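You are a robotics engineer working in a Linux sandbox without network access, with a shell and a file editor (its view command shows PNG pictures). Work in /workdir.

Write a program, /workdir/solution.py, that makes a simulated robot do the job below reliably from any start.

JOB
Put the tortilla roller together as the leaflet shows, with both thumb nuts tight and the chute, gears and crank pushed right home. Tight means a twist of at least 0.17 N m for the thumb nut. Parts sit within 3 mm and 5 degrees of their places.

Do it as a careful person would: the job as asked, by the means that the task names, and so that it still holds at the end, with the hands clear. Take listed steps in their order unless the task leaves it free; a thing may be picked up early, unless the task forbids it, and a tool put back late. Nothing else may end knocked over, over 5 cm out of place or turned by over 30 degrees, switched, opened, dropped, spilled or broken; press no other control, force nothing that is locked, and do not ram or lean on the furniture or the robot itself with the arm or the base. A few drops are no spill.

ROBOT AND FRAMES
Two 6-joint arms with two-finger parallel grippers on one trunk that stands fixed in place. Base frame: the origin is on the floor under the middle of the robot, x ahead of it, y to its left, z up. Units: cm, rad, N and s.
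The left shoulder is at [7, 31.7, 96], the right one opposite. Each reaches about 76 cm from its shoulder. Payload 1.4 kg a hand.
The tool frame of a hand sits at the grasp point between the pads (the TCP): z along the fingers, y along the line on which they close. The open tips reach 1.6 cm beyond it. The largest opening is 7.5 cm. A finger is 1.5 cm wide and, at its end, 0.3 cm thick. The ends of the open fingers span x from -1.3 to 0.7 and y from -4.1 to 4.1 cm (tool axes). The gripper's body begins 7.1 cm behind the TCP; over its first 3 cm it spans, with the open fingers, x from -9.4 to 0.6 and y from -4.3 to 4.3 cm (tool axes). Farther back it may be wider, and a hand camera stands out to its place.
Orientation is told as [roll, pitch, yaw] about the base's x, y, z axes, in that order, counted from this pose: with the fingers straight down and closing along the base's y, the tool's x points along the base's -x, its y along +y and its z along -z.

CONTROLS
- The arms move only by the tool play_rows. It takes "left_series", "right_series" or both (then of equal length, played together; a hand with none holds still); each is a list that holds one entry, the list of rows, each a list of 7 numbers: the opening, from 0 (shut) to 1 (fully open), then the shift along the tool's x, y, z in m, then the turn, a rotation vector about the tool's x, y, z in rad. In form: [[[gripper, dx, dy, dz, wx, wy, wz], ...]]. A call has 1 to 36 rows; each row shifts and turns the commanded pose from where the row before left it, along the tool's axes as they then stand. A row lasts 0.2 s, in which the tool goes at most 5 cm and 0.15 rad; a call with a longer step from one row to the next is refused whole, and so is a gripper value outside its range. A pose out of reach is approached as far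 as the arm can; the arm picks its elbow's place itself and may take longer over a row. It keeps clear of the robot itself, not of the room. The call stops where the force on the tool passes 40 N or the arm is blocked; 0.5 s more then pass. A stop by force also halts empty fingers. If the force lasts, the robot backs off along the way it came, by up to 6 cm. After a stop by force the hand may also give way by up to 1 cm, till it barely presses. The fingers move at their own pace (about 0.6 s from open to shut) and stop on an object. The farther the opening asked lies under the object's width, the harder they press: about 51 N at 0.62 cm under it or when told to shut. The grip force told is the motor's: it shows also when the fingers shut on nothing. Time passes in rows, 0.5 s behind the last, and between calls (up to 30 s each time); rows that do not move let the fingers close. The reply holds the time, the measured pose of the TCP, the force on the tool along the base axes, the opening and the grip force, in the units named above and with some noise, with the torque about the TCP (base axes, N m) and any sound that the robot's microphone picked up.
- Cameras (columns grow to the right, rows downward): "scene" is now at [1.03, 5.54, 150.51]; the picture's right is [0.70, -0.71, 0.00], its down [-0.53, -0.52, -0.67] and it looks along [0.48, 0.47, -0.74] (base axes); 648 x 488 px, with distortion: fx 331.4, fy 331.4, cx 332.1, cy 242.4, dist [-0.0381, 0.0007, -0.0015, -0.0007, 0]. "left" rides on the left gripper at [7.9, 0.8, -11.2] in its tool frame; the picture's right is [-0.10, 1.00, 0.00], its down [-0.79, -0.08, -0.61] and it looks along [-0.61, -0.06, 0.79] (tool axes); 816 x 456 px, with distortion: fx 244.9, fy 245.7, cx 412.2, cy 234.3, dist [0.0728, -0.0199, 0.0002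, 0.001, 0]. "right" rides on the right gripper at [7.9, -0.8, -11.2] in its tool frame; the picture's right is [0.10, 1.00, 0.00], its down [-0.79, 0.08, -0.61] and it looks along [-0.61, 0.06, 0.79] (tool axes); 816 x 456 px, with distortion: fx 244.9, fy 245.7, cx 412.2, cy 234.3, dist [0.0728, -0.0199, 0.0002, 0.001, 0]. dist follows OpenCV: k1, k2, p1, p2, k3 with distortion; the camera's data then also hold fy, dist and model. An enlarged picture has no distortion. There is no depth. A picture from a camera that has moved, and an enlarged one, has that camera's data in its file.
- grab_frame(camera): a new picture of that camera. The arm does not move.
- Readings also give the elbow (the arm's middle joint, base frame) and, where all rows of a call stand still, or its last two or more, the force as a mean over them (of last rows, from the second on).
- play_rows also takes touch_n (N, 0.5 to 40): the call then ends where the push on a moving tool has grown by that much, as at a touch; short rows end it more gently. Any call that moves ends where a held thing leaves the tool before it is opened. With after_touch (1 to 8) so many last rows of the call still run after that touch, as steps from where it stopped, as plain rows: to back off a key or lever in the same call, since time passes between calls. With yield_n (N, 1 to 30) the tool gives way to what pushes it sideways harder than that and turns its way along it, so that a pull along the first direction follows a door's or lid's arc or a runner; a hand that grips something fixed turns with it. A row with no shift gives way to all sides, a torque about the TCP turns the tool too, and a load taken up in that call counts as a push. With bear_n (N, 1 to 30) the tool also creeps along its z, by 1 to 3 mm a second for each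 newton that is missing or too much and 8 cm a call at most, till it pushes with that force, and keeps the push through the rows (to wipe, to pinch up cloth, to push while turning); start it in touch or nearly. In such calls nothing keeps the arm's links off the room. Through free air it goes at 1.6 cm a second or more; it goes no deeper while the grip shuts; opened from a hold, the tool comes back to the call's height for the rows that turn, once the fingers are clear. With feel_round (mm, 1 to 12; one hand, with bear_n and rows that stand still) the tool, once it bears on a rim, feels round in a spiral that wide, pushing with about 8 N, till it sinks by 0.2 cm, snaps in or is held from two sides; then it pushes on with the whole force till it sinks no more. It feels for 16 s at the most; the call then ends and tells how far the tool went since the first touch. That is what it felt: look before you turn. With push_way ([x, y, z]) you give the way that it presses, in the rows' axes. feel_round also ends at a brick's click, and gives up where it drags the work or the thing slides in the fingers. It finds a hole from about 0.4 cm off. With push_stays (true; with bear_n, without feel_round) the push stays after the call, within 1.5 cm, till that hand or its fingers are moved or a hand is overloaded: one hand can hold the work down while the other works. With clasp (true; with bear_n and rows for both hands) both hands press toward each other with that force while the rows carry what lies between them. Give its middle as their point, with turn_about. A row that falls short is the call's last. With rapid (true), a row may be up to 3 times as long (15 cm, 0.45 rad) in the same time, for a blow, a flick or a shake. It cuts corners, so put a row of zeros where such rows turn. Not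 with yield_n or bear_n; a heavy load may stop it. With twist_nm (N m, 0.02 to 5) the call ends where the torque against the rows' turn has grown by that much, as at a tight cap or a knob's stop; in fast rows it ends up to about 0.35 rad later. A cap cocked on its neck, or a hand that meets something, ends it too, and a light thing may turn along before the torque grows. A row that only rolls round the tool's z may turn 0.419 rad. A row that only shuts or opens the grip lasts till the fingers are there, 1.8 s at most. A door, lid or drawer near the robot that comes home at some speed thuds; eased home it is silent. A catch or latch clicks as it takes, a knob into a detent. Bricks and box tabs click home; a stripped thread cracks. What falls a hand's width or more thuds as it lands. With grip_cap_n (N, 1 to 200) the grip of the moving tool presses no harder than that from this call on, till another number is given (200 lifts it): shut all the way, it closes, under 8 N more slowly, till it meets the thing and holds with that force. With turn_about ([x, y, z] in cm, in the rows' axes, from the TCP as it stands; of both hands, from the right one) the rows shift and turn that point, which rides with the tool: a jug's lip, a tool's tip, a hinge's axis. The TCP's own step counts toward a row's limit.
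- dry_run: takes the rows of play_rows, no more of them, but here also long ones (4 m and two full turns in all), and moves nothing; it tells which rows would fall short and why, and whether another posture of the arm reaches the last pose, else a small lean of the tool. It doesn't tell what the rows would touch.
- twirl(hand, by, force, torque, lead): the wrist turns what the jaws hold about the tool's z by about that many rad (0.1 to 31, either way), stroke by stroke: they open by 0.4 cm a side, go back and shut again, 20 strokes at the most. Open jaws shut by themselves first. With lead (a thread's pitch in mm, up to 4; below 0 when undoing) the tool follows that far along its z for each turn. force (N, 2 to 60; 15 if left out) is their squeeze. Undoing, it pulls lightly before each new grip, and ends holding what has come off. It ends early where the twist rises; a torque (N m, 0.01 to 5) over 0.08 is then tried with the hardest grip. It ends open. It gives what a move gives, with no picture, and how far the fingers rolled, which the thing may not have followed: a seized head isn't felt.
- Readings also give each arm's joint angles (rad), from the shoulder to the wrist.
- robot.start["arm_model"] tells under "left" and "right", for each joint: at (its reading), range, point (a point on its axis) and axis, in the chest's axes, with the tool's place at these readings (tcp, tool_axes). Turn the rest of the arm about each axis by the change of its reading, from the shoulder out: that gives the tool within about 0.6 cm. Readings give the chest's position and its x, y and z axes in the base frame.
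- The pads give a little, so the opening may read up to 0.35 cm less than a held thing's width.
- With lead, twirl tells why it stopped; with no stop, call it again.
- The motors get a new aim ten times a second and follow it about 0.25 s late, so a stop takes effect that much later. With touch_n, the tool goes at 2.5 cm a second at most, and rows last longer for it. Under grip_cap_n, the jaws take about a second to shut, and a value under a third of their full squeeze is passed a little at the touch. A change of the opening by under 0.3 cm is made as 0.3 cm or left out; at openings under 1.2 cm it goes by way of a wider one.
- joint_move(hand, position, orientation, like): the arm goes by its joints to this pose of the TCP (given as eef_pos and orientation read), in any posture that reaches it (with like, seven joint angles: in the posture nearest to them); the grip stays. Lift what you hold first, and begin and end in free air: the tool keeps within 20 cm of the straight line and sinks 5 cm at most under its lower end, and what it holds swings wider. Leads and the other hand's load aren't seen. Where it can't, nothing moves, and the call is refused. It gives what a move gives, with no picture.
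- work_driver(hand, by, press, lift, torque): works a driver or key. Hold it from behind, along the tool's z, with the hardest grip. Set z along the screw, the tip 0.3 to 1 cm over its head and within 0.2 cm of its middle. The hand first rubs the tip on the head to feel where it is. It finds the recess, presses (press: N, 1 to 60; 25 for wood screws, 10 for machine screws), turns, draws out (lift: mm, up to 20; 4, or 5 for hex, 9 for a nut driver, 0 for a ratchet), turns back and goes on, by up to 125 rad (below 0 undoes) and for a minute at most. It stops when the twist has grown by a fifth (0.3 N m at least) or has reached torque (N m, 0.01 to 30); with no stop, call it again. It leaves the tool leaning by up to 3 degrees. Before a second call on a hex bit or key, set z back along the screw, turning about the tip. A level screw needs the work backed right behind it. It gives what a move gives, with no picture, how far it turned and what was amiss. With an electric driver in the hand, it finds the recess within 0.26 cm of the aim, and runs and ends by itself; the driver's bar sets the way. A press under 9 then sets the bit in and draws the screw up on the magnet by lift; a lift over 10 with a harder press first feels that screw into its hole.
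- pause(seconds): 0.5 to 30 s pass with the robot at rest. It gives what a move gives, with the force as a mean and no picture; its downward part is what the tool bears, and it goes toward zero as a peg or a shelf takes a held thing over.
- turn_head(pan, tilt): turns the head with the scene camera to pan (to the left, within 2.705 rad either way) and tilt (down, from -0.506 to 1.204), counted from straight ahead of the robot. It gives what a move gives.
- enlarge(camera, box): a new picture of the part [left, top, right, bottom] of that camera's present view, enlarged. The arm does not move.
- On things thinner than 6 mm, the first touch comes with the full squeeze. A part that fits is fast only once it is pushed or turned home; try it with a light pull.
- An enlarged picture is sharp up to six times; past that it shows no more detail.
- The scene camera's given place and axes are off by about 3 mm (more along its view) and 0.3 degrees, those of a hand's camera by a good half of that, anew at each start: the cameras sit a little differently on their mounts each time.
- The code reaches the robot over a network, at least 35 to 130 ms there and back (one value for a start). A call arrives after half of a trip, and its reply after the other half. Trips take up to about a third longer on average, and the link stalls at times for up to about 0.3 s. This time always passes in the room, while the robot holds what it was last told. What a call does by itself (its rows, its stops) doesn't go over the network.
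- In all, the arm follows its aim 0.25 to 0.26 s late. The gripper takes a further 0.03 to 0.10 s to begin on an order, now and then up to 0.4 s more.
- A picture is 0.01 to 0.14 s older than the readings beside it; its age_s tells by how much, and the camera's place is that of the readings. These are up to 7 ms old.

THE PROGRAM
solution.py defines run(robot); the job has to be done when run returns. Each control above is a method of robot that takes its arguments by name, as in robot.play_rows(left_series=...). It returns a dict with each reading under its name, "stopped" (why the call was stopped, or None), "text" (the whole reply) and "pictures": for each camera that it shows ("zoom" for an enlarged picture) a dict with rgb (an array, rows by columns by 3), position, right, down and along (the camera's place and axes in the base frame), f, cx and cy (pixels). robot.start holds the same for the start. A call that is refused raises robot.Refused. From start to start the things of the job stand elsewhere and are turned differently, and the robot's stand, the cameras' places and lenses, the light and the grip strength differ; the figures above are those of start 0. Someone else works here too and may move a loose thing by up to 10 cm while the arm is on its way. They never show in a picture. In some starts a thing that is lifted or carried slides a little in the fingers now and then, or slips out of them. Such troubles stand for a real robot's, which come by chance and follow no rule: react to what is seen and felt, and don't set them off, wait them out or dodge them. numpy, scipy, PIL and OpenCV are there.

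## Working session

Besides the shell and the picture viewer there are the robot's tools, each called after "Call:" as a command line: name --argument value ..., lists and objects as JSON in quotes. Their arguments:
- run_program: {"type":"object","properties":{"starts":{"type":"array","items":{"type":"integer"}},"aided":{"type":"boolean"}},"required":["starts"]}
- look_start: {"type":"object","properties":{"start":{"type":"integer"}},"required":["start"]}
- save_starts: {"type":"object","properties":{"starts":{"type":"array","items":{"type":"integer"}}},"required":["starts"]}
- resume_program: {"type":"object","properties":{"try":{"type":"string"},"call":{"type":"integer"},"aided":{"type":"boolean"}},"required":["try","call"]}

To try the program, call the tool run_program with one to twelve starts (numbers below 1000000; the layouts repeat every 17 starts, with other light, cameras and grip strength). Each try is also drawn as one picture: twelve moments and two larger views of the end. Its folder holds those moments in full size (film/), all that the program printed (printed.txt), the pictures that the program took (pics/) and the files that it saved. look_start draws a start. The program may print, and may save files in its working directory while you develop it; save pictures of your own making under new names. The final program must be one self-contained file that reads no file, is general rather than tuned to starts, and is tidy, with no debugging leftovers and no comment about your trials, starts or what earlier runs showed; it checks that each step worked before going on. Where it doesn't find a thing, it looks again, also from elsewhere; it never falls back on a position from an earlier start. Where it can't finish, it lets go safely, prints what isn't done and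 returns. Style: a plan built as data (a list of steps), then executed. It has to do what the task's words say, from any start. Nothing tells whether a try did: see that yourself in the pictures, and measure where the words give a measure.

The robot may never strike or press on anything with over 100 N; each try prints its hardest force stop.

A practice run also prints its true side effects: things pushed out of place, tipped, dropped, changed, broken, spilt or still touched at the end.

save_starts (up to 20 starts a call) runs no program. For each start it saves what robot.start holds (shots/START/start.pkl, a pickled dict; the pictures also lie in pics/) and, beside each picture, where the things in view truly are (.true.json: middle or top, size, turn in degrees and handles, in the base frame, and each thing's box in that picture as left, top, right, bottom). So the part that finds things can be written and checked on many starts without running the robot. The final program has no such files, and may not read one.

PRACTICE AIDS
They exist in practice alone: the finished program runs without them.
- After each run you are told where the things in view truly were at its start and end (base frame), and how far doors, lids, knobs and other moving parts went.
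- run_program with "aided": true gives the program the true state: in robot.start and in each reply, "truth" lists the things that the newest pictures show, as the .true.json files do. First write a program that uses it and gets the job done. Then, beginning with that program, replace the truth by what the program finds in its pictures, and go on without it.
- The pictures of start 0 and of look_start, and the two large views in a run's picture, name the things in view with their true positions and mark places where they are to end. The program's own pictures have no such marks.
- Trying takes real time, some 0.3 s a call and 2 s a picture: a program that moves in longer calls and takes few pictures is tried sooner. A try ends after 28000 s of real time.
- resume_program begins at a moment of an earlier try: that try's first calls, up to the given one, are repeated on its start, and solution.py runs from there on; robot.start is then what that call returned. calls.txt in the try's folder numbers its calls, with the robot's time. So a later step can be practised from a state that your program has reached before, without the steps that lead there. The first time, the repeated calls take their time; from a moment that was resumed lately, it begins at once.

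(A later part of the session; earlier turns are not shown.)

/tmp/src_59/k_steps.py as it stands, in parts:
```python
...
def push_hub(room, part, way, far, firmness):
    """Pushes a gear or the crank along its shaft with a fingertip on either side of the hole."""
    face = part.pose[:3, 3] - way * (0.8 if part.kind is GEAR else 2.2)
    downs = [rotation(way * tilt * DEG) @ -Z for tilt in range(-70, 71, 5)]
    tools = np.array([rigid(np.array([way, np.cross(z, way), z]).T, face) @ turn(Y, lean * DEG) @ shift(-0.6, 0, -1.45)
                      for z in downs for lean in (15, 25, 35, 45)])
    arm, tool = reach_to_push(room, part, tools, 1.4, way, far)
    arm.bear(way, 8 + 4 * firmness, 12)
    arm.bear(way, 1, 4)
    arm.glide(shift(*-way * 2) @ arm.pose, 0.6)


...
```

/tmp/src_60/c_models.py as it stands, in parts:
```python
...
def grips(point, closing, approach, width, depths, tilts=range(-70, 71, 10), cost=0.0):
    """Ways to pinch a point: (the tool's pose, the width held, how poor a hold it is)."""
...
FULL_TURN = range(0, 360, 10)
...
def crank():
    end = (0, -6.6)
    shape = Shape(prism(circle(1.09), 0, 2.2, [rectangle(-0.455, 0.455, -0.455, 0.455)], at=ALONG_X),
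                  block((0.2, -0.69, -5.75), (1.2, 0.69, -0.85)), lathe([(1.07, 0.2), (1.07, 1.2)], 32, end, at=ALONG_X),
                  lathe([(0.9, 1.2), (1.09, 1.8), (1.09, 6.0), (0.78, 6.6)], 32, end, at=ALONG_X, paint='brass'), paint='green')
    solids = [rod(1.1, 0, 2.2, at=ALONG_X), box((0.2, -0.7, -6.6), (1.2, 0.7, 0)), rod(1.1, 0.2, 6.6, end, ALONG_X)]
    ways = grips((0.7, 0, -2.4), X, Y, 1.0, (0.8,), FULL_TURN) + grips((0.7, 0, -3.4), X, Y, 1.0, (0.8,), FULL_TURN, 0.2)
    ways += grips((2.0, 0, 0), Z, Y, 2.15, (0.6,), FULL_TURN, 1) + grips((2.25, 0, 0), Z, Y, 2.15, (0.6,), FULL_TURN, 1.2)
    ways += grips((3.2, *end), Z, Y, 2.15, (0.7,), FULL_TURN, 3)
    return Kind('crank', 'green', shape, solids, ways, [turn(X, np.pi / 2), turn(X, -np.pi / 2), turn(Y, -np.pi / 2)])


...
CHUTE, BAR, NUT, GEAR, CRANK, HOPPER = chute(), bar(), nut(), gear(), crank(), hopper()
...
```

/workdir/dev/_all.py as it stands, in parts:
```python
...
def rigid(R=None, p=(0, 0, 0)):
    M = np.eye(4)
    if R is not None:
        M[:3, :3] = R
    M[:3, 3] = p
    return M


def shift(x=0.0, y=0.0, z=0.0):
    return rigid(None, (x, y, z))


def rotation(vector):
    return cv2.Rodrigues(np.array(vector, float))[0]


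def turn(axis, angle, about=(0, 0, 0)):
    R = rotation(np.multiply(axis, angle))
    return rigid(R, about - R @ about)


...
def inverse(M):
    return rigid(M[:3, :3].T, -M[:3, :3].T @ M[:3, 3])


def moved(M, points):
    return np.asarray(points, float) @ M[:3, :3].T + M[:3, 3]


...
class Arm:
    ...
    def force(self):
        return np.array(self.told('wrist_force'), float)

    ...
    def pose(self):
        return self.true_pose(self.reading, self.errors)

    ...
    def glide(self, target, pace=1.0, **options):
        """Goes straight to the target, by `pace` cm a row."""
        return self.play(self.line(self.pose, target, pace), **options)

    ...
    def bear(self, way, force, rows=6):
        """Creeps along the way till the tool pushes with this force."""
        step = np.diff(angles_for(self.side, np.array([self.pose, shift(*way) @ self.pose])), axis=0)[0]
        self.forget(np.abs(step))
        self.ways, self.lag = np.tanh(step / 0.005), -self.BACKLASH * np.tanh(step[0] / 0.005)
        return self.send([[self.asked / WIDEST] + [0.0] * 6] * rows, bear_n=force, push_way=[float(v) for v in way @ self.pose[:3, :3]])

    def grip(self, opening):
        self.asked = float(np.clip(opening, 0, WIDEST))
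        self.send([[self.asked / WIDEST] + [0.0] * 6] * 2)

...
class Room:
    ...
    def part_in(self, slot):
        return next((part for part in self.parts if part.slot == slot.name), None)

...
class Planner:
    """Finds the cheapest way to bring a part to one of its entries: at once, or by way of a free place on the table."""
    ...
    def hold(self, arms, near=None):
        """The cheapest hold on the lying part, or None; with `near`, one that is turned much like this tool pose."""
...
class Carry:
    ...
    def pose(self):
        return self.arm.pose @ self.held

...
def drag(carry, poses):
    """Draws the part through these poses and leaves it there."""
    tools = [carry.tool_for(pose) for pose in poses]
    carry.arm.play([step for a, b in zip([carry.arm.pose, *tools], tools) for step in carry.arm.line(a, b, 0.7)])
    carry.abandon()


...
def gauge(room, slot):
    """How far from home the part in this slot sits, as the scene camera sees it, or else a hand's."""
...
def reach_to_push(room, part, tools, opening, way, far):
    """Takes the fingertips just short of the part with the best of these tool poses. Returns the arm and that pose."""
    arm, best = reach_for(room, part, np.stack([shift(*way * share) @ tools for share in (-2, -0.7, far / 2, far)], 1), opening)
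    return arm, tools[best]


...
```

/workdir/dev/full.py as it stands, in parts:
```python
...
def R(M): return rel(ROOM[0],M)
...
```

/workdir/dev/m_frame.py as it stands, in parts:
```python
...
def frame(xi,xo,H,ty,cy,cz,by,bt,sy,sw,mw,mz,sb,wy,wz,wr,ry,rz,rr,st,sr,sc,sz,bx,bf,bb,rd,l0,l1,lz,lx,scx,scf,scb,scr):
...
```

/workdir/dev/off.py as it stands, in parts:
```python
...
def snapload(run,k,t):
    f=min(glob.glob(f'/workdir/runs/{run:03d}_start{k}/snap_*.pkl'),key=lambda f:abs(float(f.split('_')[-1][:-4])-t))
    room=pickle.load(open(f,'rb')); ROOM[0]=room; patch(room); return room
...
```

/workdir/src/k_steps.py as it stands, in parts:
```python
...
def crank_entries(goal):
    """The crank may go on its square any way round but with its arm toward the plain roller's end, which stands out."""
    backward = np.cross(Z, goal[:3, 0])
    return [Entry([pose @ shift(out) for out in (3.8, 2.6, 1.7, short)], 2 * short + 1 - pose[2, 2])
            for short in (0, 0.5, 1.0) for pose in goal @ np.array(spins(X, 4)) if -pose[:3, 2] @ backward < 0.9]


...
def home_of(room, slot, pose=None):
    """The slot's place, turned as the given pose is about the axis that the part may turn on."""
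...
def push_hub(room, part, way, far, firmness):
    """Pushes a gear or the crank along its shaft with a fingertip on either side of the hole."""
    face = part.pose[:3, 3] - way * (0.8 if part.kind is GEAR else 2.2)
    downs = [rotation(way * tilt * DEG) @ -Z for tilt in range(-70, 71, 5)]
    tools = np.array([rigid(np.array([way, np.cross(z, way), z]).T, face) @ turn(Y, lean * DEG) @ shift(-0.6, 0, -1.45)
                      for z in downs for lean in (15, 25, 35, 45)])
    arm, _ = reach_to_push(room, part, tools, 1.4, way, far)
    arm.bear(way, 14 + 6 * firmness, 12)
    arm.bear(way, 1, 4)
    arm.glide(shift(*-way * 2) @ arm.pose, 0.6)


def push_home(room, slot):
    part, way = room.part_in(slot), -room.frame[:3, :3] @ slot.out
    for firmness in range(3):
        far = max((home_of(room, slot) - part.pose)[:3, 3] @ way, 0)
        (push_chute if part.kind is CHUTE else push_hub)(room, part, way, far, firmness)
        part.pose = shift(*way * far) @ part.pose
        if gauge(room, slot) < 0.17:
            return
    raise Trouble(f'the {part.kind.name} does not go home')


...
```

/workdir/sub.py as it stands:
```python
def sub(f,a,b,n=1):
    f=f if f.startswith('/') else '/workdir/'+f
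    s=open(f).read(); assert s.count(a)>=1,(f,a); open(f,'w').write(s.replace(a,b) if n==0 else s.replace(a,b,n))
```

```bash
cd /workdir; cat > dev/t_crank.py <<'E'
slot=RIGHT_SQUARE
part, way = room.part_in(slot), -room.frame[:3, :3] @ slot.out
def tip(arm): return moved(inverse(room.frame)@arm.pose,(0.6,0,1.45)).round(2)
def push(force,variant,opening=1.4,back=0.0):
    face = part.pose[:3, 3] - way * 2.2
    downs = [rotation(way * tilt * DEG) @ -Z for tilt in range(-70, 71, 5)]
    tools = np.array([rigid(np.array([way, np.cross(z, way), z]).T, face-back*z) @ turn(Y, lean * DEG) @ shift(-0.6, 0, -1.45)
                      for z in downs for lean in (15, 25, 35, 45)])
    arm, tool = reach_to_push(room, part, tools, opening, way, 0.2)
    a=tip(arm)
    if variant=='servo':
        for k in range(6):
            arm.glide(shift(*way*0.9)@tool,0.4)
            P('##   ',k,tip(arm),arm.force)
            if -arm.force@way>force: break
    else: arm.bear(way, force, 12)
    b=tip(arm); f=arm.force
    arm.bear(way, 1, 4)
    if variant=='open': arm.grip(2.6)
    c=tip(arm); g=arm.force
    arm.glide(shift(*-way * 2) @ arm.pose, 0.6)
    P('##',variant,force,opening,back,a,b,f,c,g,'gauge',round(lib.gauge(room,slot),2))
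push(20,'open')
push(26,'open')
push(20,'plain',back=0.6)
push(14,'servo')
push(20,'servo')
push(20,'plain')
push(14,'servo')
E
```

```text
(no output)
```

Call:
resume_program --try "063_start81" --call 689

```text
start 81: the program ran to its end; ended at 1264 s after 92 calls; force stops 0; side effects: none; picture: runs/065_start81/film.png
truly, at the start (base frame, cm): tortilla chute middle [69.0, -22.0, 76.9], turned -105.0 degrees; plain roller middle [70.7, 15.9, 76.0], turned -99.0 degrees; forming roller middle [53.2, 23.5, 76.8], turned -90.0 degrees; bearing bar middle [52.0, -14.7, 75.0], turned -99.0 degrees; bearing bar middle [40.8, 4.0, 75.0], turned 175.0 degrees; roller gear middle [45.7, 27.2, 76.8], turned -90.0 degrees; roller gear middle [37.2, 19.1, 76.0], turned 43.0 degrees; roller crank middle [47.6, -27.6, 75.1], turned -58.0 degrees; dough hopper middle [63.1, -39.6, 77.9], turned -178.0 degrees; thumb nut middle [35.3, -4.7, 74.8], turned 74.0 degrees; thumb nut middle [38.5, -21.3, 74.8], turned 177.0 degrees; drying board middle [52.9, 23.7, 74.7], turned -90.0 degrees
truly, at the end (base frame, cm): tortilla chute middle [53.5, -1.8, 78.1], turned -90.0 degrees; plain roller middle [56.6, -1.7, 83.5], turned -90.0 degrees; forming roller middle [52.4, -2.3, 83.5], turned -90.0 degrees; bearing bar middle [54.5, -9.9, 85.2], turned -86.0 degrees; bearing bar middle [54.5, 5.7, 85.2], turned 93.0 degrees; roller gear middle [56.6, 7.6, 83.4], turned 90.0 degrees; roller gear middle [52.4, 7.4, 83.4], turned -90.0 degrees; roller crank middle [55.5, -14.1, 84.4], turned -90.0 degrees; dough hopper middle [63.1, -39.6, 77.9], turned -178.0 degrees; thumb nut middle [54.5, 5.8, 87.0], turned 131.0 degrees; thumb nut middle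 [54.5, -9.8, 87.0], turned 85.0 degrees; drying board middle [52.9, 23.7, 74.7], turned -90.0 degrees
time 1111.4 /workdir/runs/063_start81/snap_1111.4.pkl
resumed from /workdir/runs/063_start81/snap_1111.4.pkl
== end (call 779, t=1262, real 176)
undone 5
```

```bash
cd /workdir; grep "^##\|rror\|Trace" runs/065_start81/log.txt | cut -c1-220
```

```text
## open 20 1.4 0.0 [11.48 -2.18  9.42] [ 9.67 -0.15  8.58] [ -2.4 -15.9   1.2] [ 9.64 -0.63  8.8 ] [ 0.8 -6.4  1.1] gauge 0.17
## open 26 1.4 0.0 [11.54 -2.07  9.45] [9.27 0.3  8.31] [ -2.9 -21.6   0.7] [ 9.43 -0.18  8.41] [ 3.1 -6.7 -1.8] gauge 0.36
## plain 20 1.4 0.6 [11.84 -2.72  9.72] [ 9.92 -0.67  8.78] [ -1.2 -16.    1.2] [10.29 -0.83  8.84] [ 4.5 -4.4 -0.9] gauge 0.19
##    0 [10.62 -1.51  9.23] [ 1.2 -3.6 -2.1]
##    1 [10.55 -1.42  9.13] [ 2.4 -5.3 -1.1]
##    2 [10.44 -1.65  9.52] [ 1.4 -9.8 -3.6]
##    3 [10.33 -1.72  9.48] [  0.5 -11.8  -0.6]
##    4 [10.24 -1.76  9.44] [ -0.6 -16.5   0.3]
## servo 14 1.4 0.0 [11.46 -2.03  9.46] [10.24 -1.76  9.44] [ -0.6 -16.5   0.3] [10.76 -2.11  9.69] [ 4.2 -4.9  0.3] gauge 0.19
##    0 [10.62 -1.32  9.09] [ 0.9 -2.9 -0.8]
##    1 [10.61 -1.58  9.19] [ 4.7 -5.5 -3.9]
##    2 [10.5  -1.64  9.2 ] [ 2.1 -8.3 -3. ]
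##    3 [10.4  -1.68  9.22] [ 3.9 -9.2 -1.3]
##    4 [10.35 -1.69  9.27] [  5.8 -10.2  -5.3]
##    5 [10.33 -1.74  9.29] [  9.3 -10.9  -6.6]
## servo 20 1.4 0.0 [11.58 -2.08  9.47] [10.33 -1.74  9.29] [  9.3 -10.9  -6.6] [10.7  -2.21  9.83] [ 4.9 -7.4 -2.4] gauge 0.2
## plain 20 1.4 0.0 [11.55 -2.07  9.45] [ 9.59 -0.14  8.53] [  1.  -13.7  -0.3] [ 9.94 -0.32  8.58] [ 6.5 -5.  -5.4] gauge 0.28
##    0 [10.71 -1.34  9.25] [-0.5 -5.2  0.9]
##    1 [10.5  -1.56  9.25] [-0.8 -8.   1. ]
##    2 [10.45 -1.6   9.37] [  3.7 -10.   -4.5]
##    3 [10.37 -1.7   9.38] [  0.9 -12.4   1.1]
##    4 [10.31 -1.64  9.37] [  0.4 -16.   -1.1]
## servo 14 1.4 0.0 [11.59 -2.02  9.52] [10.31 -1.64  9.37] [  0.4 -16.   -1.1] [10.77 -2.11  9.69] [ 3.7 -6.3  0. ] gauge 0.2
```

```bash
cd /workdir; python - <<'E'
from sub import sub
sub('src/k_steps.py','''    """Pushes a gear or the crank along its shaft with a fingertip on either side of the hole."""''','''    """Pushes a gear or the crank along its shaft with a fingertip on either side of the hole. The push is built up
    in steps, each of which leads the fingertips back to the middle."""''')
sub('src/k_steps.py','''    arm, _ = reach_to_push(room, part, tools, 1.4, way, far)
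    arm.bear(way, 14 + 6 * firmness, 12)
''','''    arm, tool = reach_to_push(room, part, tools, 1.4, way, far)
    for _ in range(8):
        if arm.glide(shift(*way * (far + 1)) @ tool, 0.4) or -arm.force @ way > 14 + 5 * firmness:
            break
''')
sub('src/k_steps.py','''def push_home(room, slot):
''','''def push_home(room, slot):
    """The rollers have some end play, so a part that doesn't yield to a firmer push may stand out a little more."""
''')
sub('src/k_steps.py','''        if gauge(room, slot) < 0.17:''','''        if gauge(room, slot) < 0.17 + 0.055 * firmness:''')
sub('src/c_models.py','''    ways += grips((3.2, *end), Z, Y, 2.15, (0.7,), FULL_TURN, 3)
''','''    ways += [way for x, cost in ((3.2, 3), (1.8, 4), (0.7, 4)) for way in grips((x, *end), Z, Y, 2.15, (0.7,), FULL_TURN, cost)]
''')
E
cd /tmp/w; cat > b.py <<'E'
from off import *
room=snapload(63,86,1113.9)
c=[p for p in room.parts if p.kind is CRANK][0]
t=time.time()
pl=Planner(room,c,crank_entries(home_of(room,RIGHT_SQUARE)@turn(X,-35*DEG)))
h=pl.hold(room.hands); print(time.time()-t, h.side, None if h.drag is None else R(h.drag[-1]), R(c.pose))
E
PYTHONPATH=/workdir/dev:$PYTHONPATH python b.py | grep -v "fit#"; cd /workdir; echo '{"setbacks":3,"verb":1,"cap":2600}' > dev/opt.json
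```

```text
 hold crank right cost=37.0 w=3.2 p=[13.9 12.7  1.5] z=[-0.56  0.51 -0.65] y=[-0.67 -0.74 -0.  ]
6.398581504821777 [-0.581 -0.    -0.814] [13.36 10.29  1.1 ] [-75.  -59.6  59.5] [ 7.15 10.71  1.1 ] [-60.4 -81.6  81.5]
```

Call:
resume_program --try "063_start81" --call 689

```text
start 81: the program ran to its end; ended at 1257 s after 110 calls; force stops 0; side effects: none; picture: runs/066_start81/film.png
truly, at the start (base frame, cm): tortilla chute middle [69.0, -22.0, 76.9], turned -105.0 degrees; plain roller middle [70.7, 15.9, 76.0], turned -99.0 degrees; forming roller middle [53.2, 23.5, 76.8], turned -90.0 degrees; bearing bar middle [52.0, -14.7, 75.0], turned -99.0 degrees; bearing bar middle [40.8, 4.0, 75.0], turned 175.0 degrees; roller gear middle [45.7, 27.2, 76.8], turned -90.0 degrees; roller gear middle [37.2, 19.1, 76.0], turned 43.0 degrees; roller crank middle [47.6, -27.6, 75.1], turned -58.0 degrees; dough hopper middle [63.1, -39.6, 77.9], turned -178.0 degrees; thumb nut middle [35.3, -4.7, 74.8], turned 74.0 degrees; thumb nut middle [38.5, -21.3, 74.8], turned 177.0 degrees; drying board middle [52.9, 23.7, 74.7], turned -90.0 degrees
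truly, at the end (base frame, cm): tortilla chute middle [53.5, -1.8, 78.1], turned -90.0 degrees; plain roller middle [56.6, -1.7, 83.5], turned -90.0 degrees; forming roller middle [52.4, -2.3, 83.5], turned -90.0 degrees; bearing bar middle [54.5, -9.9, 85.2], turned -86.0 degrees; bearing bar middle [54.5, 5.7, 85.2], turned 93.0 degrees; roller gear middle [56.6, 7.6, 83.4], turned 90.0 degrees; roller gear middle [52.4, 7.4, 83.4], turned -90.0 degrees; roller crank middle [55.6, -14.1, 84.4], turned -90.0 degrees; dough hopper middle [54.6, -2.0, 87.1], turned -90.0 degrees; thumb nut middle [54.5, 5.8, 87.0], turned 131.0 degrees; thumb nut middle [54.5, -9.8, 87.0], turned 85.0 degrees; drying board middle [52.9, 23.7, 74.7], turned -90.0 degrees
time 1111.4 /workdir/runs/063_start81/snap_1111.4.pkl
resumed from /workdir/runs/063_start81/snap_1111.4.pkl
== end (call 797, t=1256, real 160)
undone 0
```

Call:
resume_program --try "063_start86" --call 642

```text
start 86: the program ran to its end; ended at 1320 s after 87 calls; force stops 0; side effects: none; picture: runs/067_start86/film.png
truly, at the start (base frame, cm): tortilla chute middle [59.4, -10.7, 76.9], turned -92.0 degrees; plain roller middle [64.6, 35.9, 76.8], turned -87.0 degrees; forming roller middle [57.4, 35.1, 76.8], turned -87.0 degrees; bearing bar middle [69.0, 6.9, 75.0], turned -161.0 degrees; bearing bar middle [36.7, 12.9, 75.0], turned -118.0 degrees; roller gear middle [47.0, 42.5, 76.8], turned -55.0 degrees; roller gear middle [36.5, 26.2, 76.0], turned -37.0 degrees; roller crank middle [38.6, -25.3, 75.1], turned -92.0 degrees; dough hopper middle [54.3, -29.0, 77.9], turned -119.0 degrees; thumb nut middle [37.8, 6.0, 74.8], turned -88.0 degrees; thumb nut middle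 [41.1, -8.3, 74.8], turned 109.0 degrees; drying board middle [57.2, 35.3, 74.7], turned -87.0 degrees
truly, at the end (base frame, cm): tortilla chute middle [53.5, 7.8, 78.1], turned -90.0 degrees; plain roller middle [56.6, 8.3, 83.5], turned -90.0 degrees; forming roller middle [52.4, 7.8, 83.5], turned -90.0 degrees; bearing bar middle [54.5, 0.2, 85.2], turned -87.0 degrees; bearing bar middle [54.5, 15.8, 85.2], turned 90.0 degrees; roller gear middle [52.4, 17.5, 83.4], turned 90.0 degrees; roller gear middle [56.6, 17.5, 83.4], turned 90.0 degrees; roller crank middle [74.4, -0.4, 75.1], turned -34.0 degrees; dough hopper middle [54.3, -29.0, 77.9], turned -119.0 degrees; thumb nut middle [54.5, 15.8, 87.0], turned -141.0 degrees; thumb nut middle [54.5, 0.2, 87.0], turned 100.0 degrees
time 1079.5 /workdir/runs/063_start86/snap_1079.0.pkl
resumed from /workdir/runs/063_start86/snap_1079.0.pkl
Setback at "put the crank on the forming roller": no hand can take the crank.
Setback at "put the crank on the forming roller": no hand can take the crank.
Setback at "put the crank on the forming roller": no hand can take the crank.
Setback at "put the crank on the forming roller": no hand can take the crank.
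== end (call 726, t=1295, real 1086)
undone 6
```

```bash
cd /workdir; grep "gauge\|==\|bear_n" runs/066_start81/log.txt | cut -c1-150; grep -v "fit#.* other\|fit#.* m=0\.[0-4]\|fit#.* frame" runs/067_start86/log.txt | cut -c1-170 | head -70
```

```text
== push the crank home (call 689, t=1111, real 0)
   call703 right {'bear_n': 1} p=[51.0, -13.87, 84.01] f=[-0.7, -17.4, 0.0] tq=[-0.24, 0.04, -0.29] o=1.42 g=0.4  
 gauge right square 0.21
   call720 right {'bear_n': 1} p=[51.12, -13.85, 84.04] f=[1.4, -15.5, -1.7] tq=[-0.26, -0.01, -0.27] o=1.42 g=0.4  
 gauge right square 0.21
== see that the rear gear is still home (call 723, t=1162, real 57)
 gauge rear square 0.10
== see that the front gear is still home (call 724, t=1162, real 58)
 gauge front square -0.10
== see that the crank is still home (call 725, t=1162, real 60)
 gauge right square 0.21
   call737 right {'bear_n': 1} p=[51.75, -13.99, 83.73] f=[2.7, -8.4, -0.5] tq=[-0.16, 0.01, -0.2] o=1.43 g=1.2  
 gauge right square 0.20
   call755 right {'bear_n': 1} p=[51.14, -13.86, 84.0] f=[2.0, -16.9, -2.6] tq=[-0.3, 0.01, -0.3] o=1.43 g=0.3  
 gauge right square 0.20
== set the hopper on the rods (call 758, t=1215, real 115)
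 gauge rods 0.15
== end (call 797, t=1256, real 160)
== put the crank on the forming roller (call 642, t=1080, real 791)
   call643 right {} p=[47.78, -5.75, 90.5] f=[0.2, 0.8, -1.5] tq=[0.02, 0.0, -0.01] o=7.5 g=0.0  
   call644 right {} p=[47.79, -5.75, 90.5] f=[0.6, 0.2, -0.8] tq=[0.02, -0.05, 0.0] o=7.5 g=0.0  
 square -35.1
 hold crank right cost=37.0 w=3.2 p=[13.9 12.7  1.5] z=[-0.56  0.51 -0.65] y=[-0.67 -0.74 -0.  ]
   call647 right {} p=[66.77, -6.42, 79.91] f=[-0.7, 0.5, 2.0] tq=[-0.02, 0.05, 0.0] o=6.19 g=0.0  
   call648 right {} p=[66.77, -6.43, 79.91] f=[-2.6, -1.0, 0.4] tq=[0.01, -0.04, 0.03] o=6.19 g=0.0  
   fit#23 crank m=0.72 w=0.59 n=496 d=[ 0.09 -0.03 -0.01] [-0.3 -0.  -0.1] 0.2s
 hold crank right cost=36.0 w=3.2 p=[14.  12.6  1.6] z=[-0.56  0.52 -0.65] y=[-0.67 -0.74 -0.01]
   call651 right {} p=[66.73, -6.69, 77.56] f=[-0.4, -0.2, 1.3] tq=[-0.03, 0.02, -0.01] o=4.41 g=0.0  
   call652 right {} p=[66.72, -6.69, 77.56] f=[0.2, -0.3, 0.4] tq=[-0.01, 0.07, 0.02] o=4.41 g=0.1  
   fit#24 crank m=0.67 w=0.54 n=461 d=[-0.09 -0.05  0.02] [ 0.1 -0.4 -0.3] 0.1s
   call654 right {'touch_n': 20} p=[67.06, -5.8, 75.91] f=[-4.5, -1.4, 1.8] tq=[0.02, -0.01, 0.05] o=4.41 g=0.1  
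   call655 right {} p=[67.18, -5.76, 75.86] f=[-0.2, -0.6, 0.1] tq=[-0.02, -0.01, 0.03] o=0.0 g=40.3  
  grip 0.0
   call656 right {} p=[63.1, -12.04, 75.89] f=[-3.5, -0.8, 1.9] tq=[0.01, 0.01, 0.02] o=0.0 g=40.7  
  let go [13.42 10.4   1.16] [-75.4 -59.8  59.1]
   call657 right {} p=[63.09, -12.01, 75.9] f=[-2.4, -0.4, 0.0] tq=[0.01, 0.02, 0.02] o=3.91 g=0.0  
   call658 right {} p=[60.88, -12.66, 77.74] f=[3.3, 0.8, -2.0] tq=[0.01, -0.03, 0.0] o=3.91 g=0.1  
   call659 right {} p=[17.95, -39.46, 101.76] f=[0.8, 0.0, 0.6] tq=[-0.01, 0.02, -0.03] o=3.91 g=0.0  
   call666 right {} p=[47.68, -5.7, 90.58] f=[0.3, 0.1, 0.8] tq=[0.01, 0.01, -0.02] o=7.5 g=0.0  
   call667 right {} p=[47.67, -5.69, 90.58] f=[0.0, -0.1, 1.2] tq=[0.02, 0.05, 0.0] o=7.5 g=0.0  
 square -35.2
 hold crank right cost=36.3 w=3.2 p=[11.2 13.6  1.5] z=[-0.35  0.68 -0.65] y=[-0.89 -0.46  0.  ]
   call670 right {} p=[66.15, -4.29, 79.09] f=[-6.2, -2.8, 1.6] tq=[-0.02, -0.02, 0.0] o=4.41 g=0.1  
   call671 right {} p=[66.2, -4.29, 79.12] f=[-3.3, -1.6, 0.4] tq=[0.02, 0.0, 0.01] o=4.41 g=0.1  
   fit#47 crank m=0.67 w=0.59 n=493 d=[ 0.07 -0.13  0.03] [-0.5 -0.2 -0.2] 0.1s
 hold crank right cost=34.9 w=3.1 p=[11.3 13.6  1.6] z=[-0.33  0.69 -0.64] y=[-0.9  -0.44 -0.  ]
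   call674 right {} p=[66.8, -3.75, 77.02] f=[-6.8, -2.9, 1.8] tq=[-0.07, 0.01, -0.01] o=4.41 g=0.1  
   call675 right {} p=[66.79, -3.72, 77.07] f=[0.6, -0.3, 0.0] tq=[-0.02, 0.0, 0.01] o=4.41 g=0.1  
   fit#48 crank m=0.67 w=0.57 n=441 d=[-0.13 -0.04  0.02] [-0.  -0.2 -0.5] 0.1s
   call677 right {'touch_n': 20} p=[68.1, -2.96, 75.9] f=[-4.7, -1.4, 1.0] tq=[-0.01, 0.01, 0.03] o=4.41 g=0.2  
   call678 right {} p=[68.02, -2.85, 75.87] f=[-4.1, -1.6, 1.0] tq=[0.02, -0.05, 0.02] o=0.0 g=44.7  
  grip 0.0
   call679 right {} p=[55.71, -8.32, 76.03] f=[2.1, 1.5, -0.7] tq=[-0.07, 0.01, 0.03] o=0.0 g=45.1  
   call680 right {} p=[54.62, -8.66, 75.75] f=[-0.5, 0.0, 0.6] tq=[0.02, -0.01, 0.06] o=0.0 g=43.9  
  let go [11.18  4.22  1.12] [-82.8 -44.2  43.1]
   call681 right {} p=[54.62, -8.73, 75.74] f=[-1.7, -0.4, 1.7] tq=[0.02, 0.0, 0.07] o=3.8 g=0.0  
   call682 right {} p=[52.3, -8.5, 77.54] f=[0.5, 0.6, -1.1] tq=[0.03, -0.01, 0.04] o=3.8 g=0.1  
   call683 right {} p=[18.28, -39.62, 101.98] f=[1.0, -0.4, 0.7] tq=[0.0, 0.02, -0.02] o=3.8 g=0.1  
   call690 right {} p=[47.55, -5.43, 90.94] f=[-1.1, -0.2, 1.2] tq=[-0.03, 0.03, 0.01] o=7.5 g=0.0  
   call691 right {} p=[47.54, -5.42, 90.95] f=[-1.1, -0.4, 0.4] tq=[-0.01, 0.0, -0.02] o=7.5 g=0.1  
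 square -35.2
 hold NONE
Setback at "put the crank on the forming roller": no hand can take the crank.
== put the crank on the forming roller AFTER SETBACK (call 693, t=1200, real 955)
   call694 right {} p=[18.17, -39.62, 101.78] f=[2.5, -0.3, 1.8] tq=[-0.01, -0.03, -0.01] o=7.5 g=0.1  
   call701 right {} p=[47.83, -5.82, 90.61] f=[0.4, 0.6, 0.7] tq=[0.0, 0.06, -0.05] o=7.5 g=0.1  
   call702 right {} p=[47.8, -5.78, 90.61] f=[-0.1, -0.2, 0.5] tq=[-0.02, 0.04, 0.02] o=7.5 g=0.0  
 square -35.0
 hold NONE
Setback at "put the crank on the forming roller": no hand can take the crank.
== put the crank on the forming roller AFTER SETBACK (call 704, t=1230, real 998)
   call705 right {} p=[18.12, -39.54, 101.86] f=[0.9, -1.5, 1.6] tq=[0.03, -0.03, 0.03] o=7.5 g=0.0  
   call712 right {} p=[48.12, -5.9, 90.55] f=[-3.6, -1.8, -0.5] tq=[0.02, -0.05, -0.05] o=7.5 g=0.0  
   call713 right {} p=[48.1, -5.86, 90.56] f=[-0.8, -1.3, 0.7] tq=[0.02, 0.04, -0.02] o=7.5 g=0.1  
 square -35.1
 hold NONE
Setback at "put the crank on the forming roller": no hand can take the crank.
== put the crank on the forming roller AFTER SETBACK (call 715, t=1262, real 1044)
   call716 right {} p=[18.01, -39.46, 101.77] f=[1.3, 0.0, 1.1] tq=[0.03, -0.03, -0.03] o=7.5 g=0.0  
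   call723 right {} p=[47.82, -5.82, 90.7] f=[-2.9, -2.2, 0.5] tq=[-0.03, 0.11, -0.03] o=7.5 g=0.0  
   call724 right {} p=[47.8, -5.81, 90.67] f=[-1.0, -0.9, -0.3] tq=[-0.03, 0.03, 0.02] o=7.5 g=0.0  
 square -35.2
 hold NONE
Setback at "put the crank on the forming roller": no hand can take the crank.
== end (call 726, t=1295, real 1086)
   call727 right {} p=[18.28, -39.52, 101.87] f=[0.7, -0.1, -0.1] tq=[-0.01, -0.03, -0.03] o=7.5 g=0.1  
{'play_rows': 125, 'n_play_rows': 37, 'enlarge': 39, 'n_enlarge': 49, 'grab_frame': 1, 'n_grab_frame': 1} cpu 139
```

```bash
cd /workdir; ls; wc -l src/*.py; diff -r /tmp/src_60 src | head -300
```

```text
build.sh
dev
fits.sh
good_60.py
log.sh
mk.sh
mock.sh
montage.py
pics
runs
shots
solution.py
src
start0
sub.py
tile.py
truths.py
    87 src/a_geometry.py
   174 src/b_shape.py
   217 src/c_models.py
   238 src/d_vision.py
   302 src/e_arm.py
   145 src/f_room.py
   247 src/g_plan.py
   399 src/i_hands.py
   290 src/j_find.py
   457 src/k_steps.py
   103 src/z_main.py
  2659 total
diff -r /tmp/src_60/a_geometry.py src/a_geometry.py
0a1,5
> """Puts the tortilla roller together.
> 
> Shapes of the frame and its parts are fitted to the edges in the pictures, both to find them and to learn where the
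> hands truly are. PLAN, near the end, lists the steps; each one checks its result and is tried again after a setback.
> """
diff -r /tmp/src_60/c_models.py src/c_models.py
154c154
<     ways += grips((3.2, *end), Z, Y, 2.15, (0.7,), FULL_TURN, 3)
---
>     ways += [way for x, cost in ((3.2, 3), (1.8, 4), (0.7, 4)) for way in grips((x, *end), Z, Y, 2.15, (0.7,), FULL_TURN, cost)]
diff -r /tmp/src_60/e_arm.py src/e_arm.py
91c91
<         self.eye, self.gains = None, 1
---
>         self.at_rest, self.gains = False, 1
158,165c158,160
<         """A picture of these points, taken anew if the arm had not come to rest."""
<         for again in range(3):
<             if again:
<                 self.rest()
<             self.lens.pose, eye = self.pose @ self.mount, moved(self.reading, self.eye)
<             picture = self.link.call('enlarge', camera=self.name, box=zoom_box(self.lens, points, least))['pictures']['zoom']
<             if norm(picture['position'] - eye) < 0.06:
<                 break
---
>         self.come_to_rest()
>         self.lens.pose = self.pose @ self.mount
>         picture = self.link.call('enlarge', camera=self.name, box=zoom_box(self.lens, points, least))['pictures']['zoom']
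169,171c164
<         """Notes where the camera is said to sit, and finds how it truly sits from the fingers that it sees."""
<         self.rest()
<         self.eye = moved(inverse(self.reading), self.link.call('grab_frame', camera=self.name)['pictures'][self.name]['position'])
---
>         """Finds how the camera truly sits, from the fingers that it sees."""
210a204,207
>     def send(self, rows, **options):
>         self.at_rest = False
>         return self.link.call('play_rows', **{self.name + '_series': [rows]}, **options)['stopped']
> 
233,234c230
<             stopped = self.link.call('play_rows', **{self.name + '_series': [rows[first:first + 36]]}, **options)['stopped']
<             if stopped:
---
>             if stopped := self.send(rows[first:first + 36], **options):
275,276c271
<         return self.link.call('play_rows', **{self.name + '_series': [[[self.asked / WIDEST] + [0.0] * 6] * rows]}, bear_n=force,
<                               push_way=[float(v) for v in way @ self.pose[:3, :3]])['stopped']
---
>         return self.send([[self.asked / WIDEST] + [0.0] * 6] * rows, bear_n=force, push_way=[float(v) for v in way @ self.pose[:3, :3]])
280,281c275
<         rows = [[self.asked / WIDEST] + [0.0] * 6] * 2
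<         self.link.call('play_rows', **{self.name + '_series': [rows]})
---
>         self.send([[self.asked / WIDEST] + [0.0] * 6] * 2)
283,284c277,282
<     def rest(self):
<         self.grip(self.asked)
---
>     def come_to_rest(self):
>         for _ in range(4):
>             if not self.at_rest:
>                 before = self.reading
>                 self.grip(self.asked)
>                 self.at_rest = norm(gap(before, self.reading) * (1, 1, 1, 15, 15, 15)) < 0.1
diff -r /tmp/src_60/i_hands.py src/i_hands.py
47,57c47,50
<     """Looks at the frame, twice if it surprises, and so learns where the hand truly is.
<     Returns the view, or None if the frame isn't made out."""
<     pivot = moved(room.frame, (0, 0, 8))
<     for again in range(2):
<         if again:
<             arm.rest()
<         view = arm.look(moved(room.frame, FRAME_BOX) if points is None else points)
<         view.blocked_by += room.sights(without) + list(more)
<         fit = fit_frame(room, view, 1.5 * arm.doubt(pivot), pivot)
<         if fit.count < 120 or (fit.match > 0.5 and norm(fit.state) < 2.5):
<             break
---
>     """Looks at the frame, and so learns where the hand truly is. Returns the view, or None if the frame isn't made out."""
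>     view, pivot = arm.look(moved(room.frame, FRAME_BOX) if points is None else points), moved(room.frame, (0, 0, 8))
>     view.blocked_by += room.sights(without) + list(more)
>     fit = fit_frame(room, view, 1.5 * arm.doubt(pivot), pivot)
224d216
<         kind, tool, best = self.part.kind, self.arm.pose, None
226a219
>         kind, tool, best = self.part.kind, self.arm.pose, None
diff -r /tmp/src_60/k_steps.py src/k_steps.py
10c10
<     return [Entry([shift(z=z) @ goal for z in (4.35, *np.linspace(2.65, drop, 5))], 1.5 * drop) for drop in np.arange(6) * 0.3]
---
>     return [Entry([shift(z=z) @ goal for z in (4.35, *np.linspace(2.65, drop, 5))], drop) for drop in np.arange(6) * 0.3]
162c162
<     fit = best_of(Fit(STUB, stub @ turn(X, k * np.pi / 12), [view], doubt) for k in range(6))
---
>     fit = best_of(Fit(STUB, stub @ shift(out) @ turn(X, k * np.pi / 12), [view], doubt) for k in range(6) for out in (0, -0.2, 0.2))
345c345,346
<     """Pushes a gear or the crank along its shaft with a fingertip on either side of the hole."""
---
>     """Pushes a gear or the crank along its shaft with a fingertip on either side of the hole. The push is built up
>     in steps, each of which leads the fingertips back to the middle."""
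350,351c351,354
<     arm, _ = reach_to_push(room, part, tools, 1.4, way, far)
<     arm.bear(way, 8 + 4 * firmness, 12)
---
>     arm, tool = reach_to_push(room, part, tools, 1.4, way, far)
>     for _ in range(8):
>         if arm.glide(shift(*way * (far + 1)) @ tool, 0.4) or -arm.force @ way > 14 + 5 * firmness:
>             break
356a360
>     """The rollers have some end play, so a part that doesn't yield to a firmer push may stand out a little more."""
362c366
<         if gauge(room, slot) < 0.17:
---
>         if gauge(room, slot) < 0.17 + 0.055 * firmness:
452c456
<     if gauge(room, slot) > 0.25 or not tight:
---
>     if gauge(room, slot) > 0.15 or not tight:
diff -r /tmp/src_60/z_main.py src/z_main.py
53c53
<     """Sets down whatever is still held, and parks the arms."""
---
>     """Sets down whatever is still held, at a free place or else right under the hand, and parks the arms."""
55,57c55,60
<     if carry is not None and carry.arm.opening > 0.1:
<         put_down(carry, Planner(room, carry.part).entry(carry, rest_first=True))
<     elif carry is not None:
---
>     if carry and carry.arm.opening > 0.1:
>         with contextlib.suppress(Trouble):
>             put_down(carry, Planner(room, carry.part).entry(carry, rest_first=True))
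>     if room.carry and carry.arm.opening > 0.1:
>         carry.lead(shift(z=TABLE - moved(carry.pose, carry.part.kind.skin)[:, 2].min()) @ carry.pose)
>     if room.carry:
84c87
<         except (Trouble, refused, np.linalg.LinAlgError) as trouble:
---
>         except (Trouble, refused, ValueError) as trouble:
```

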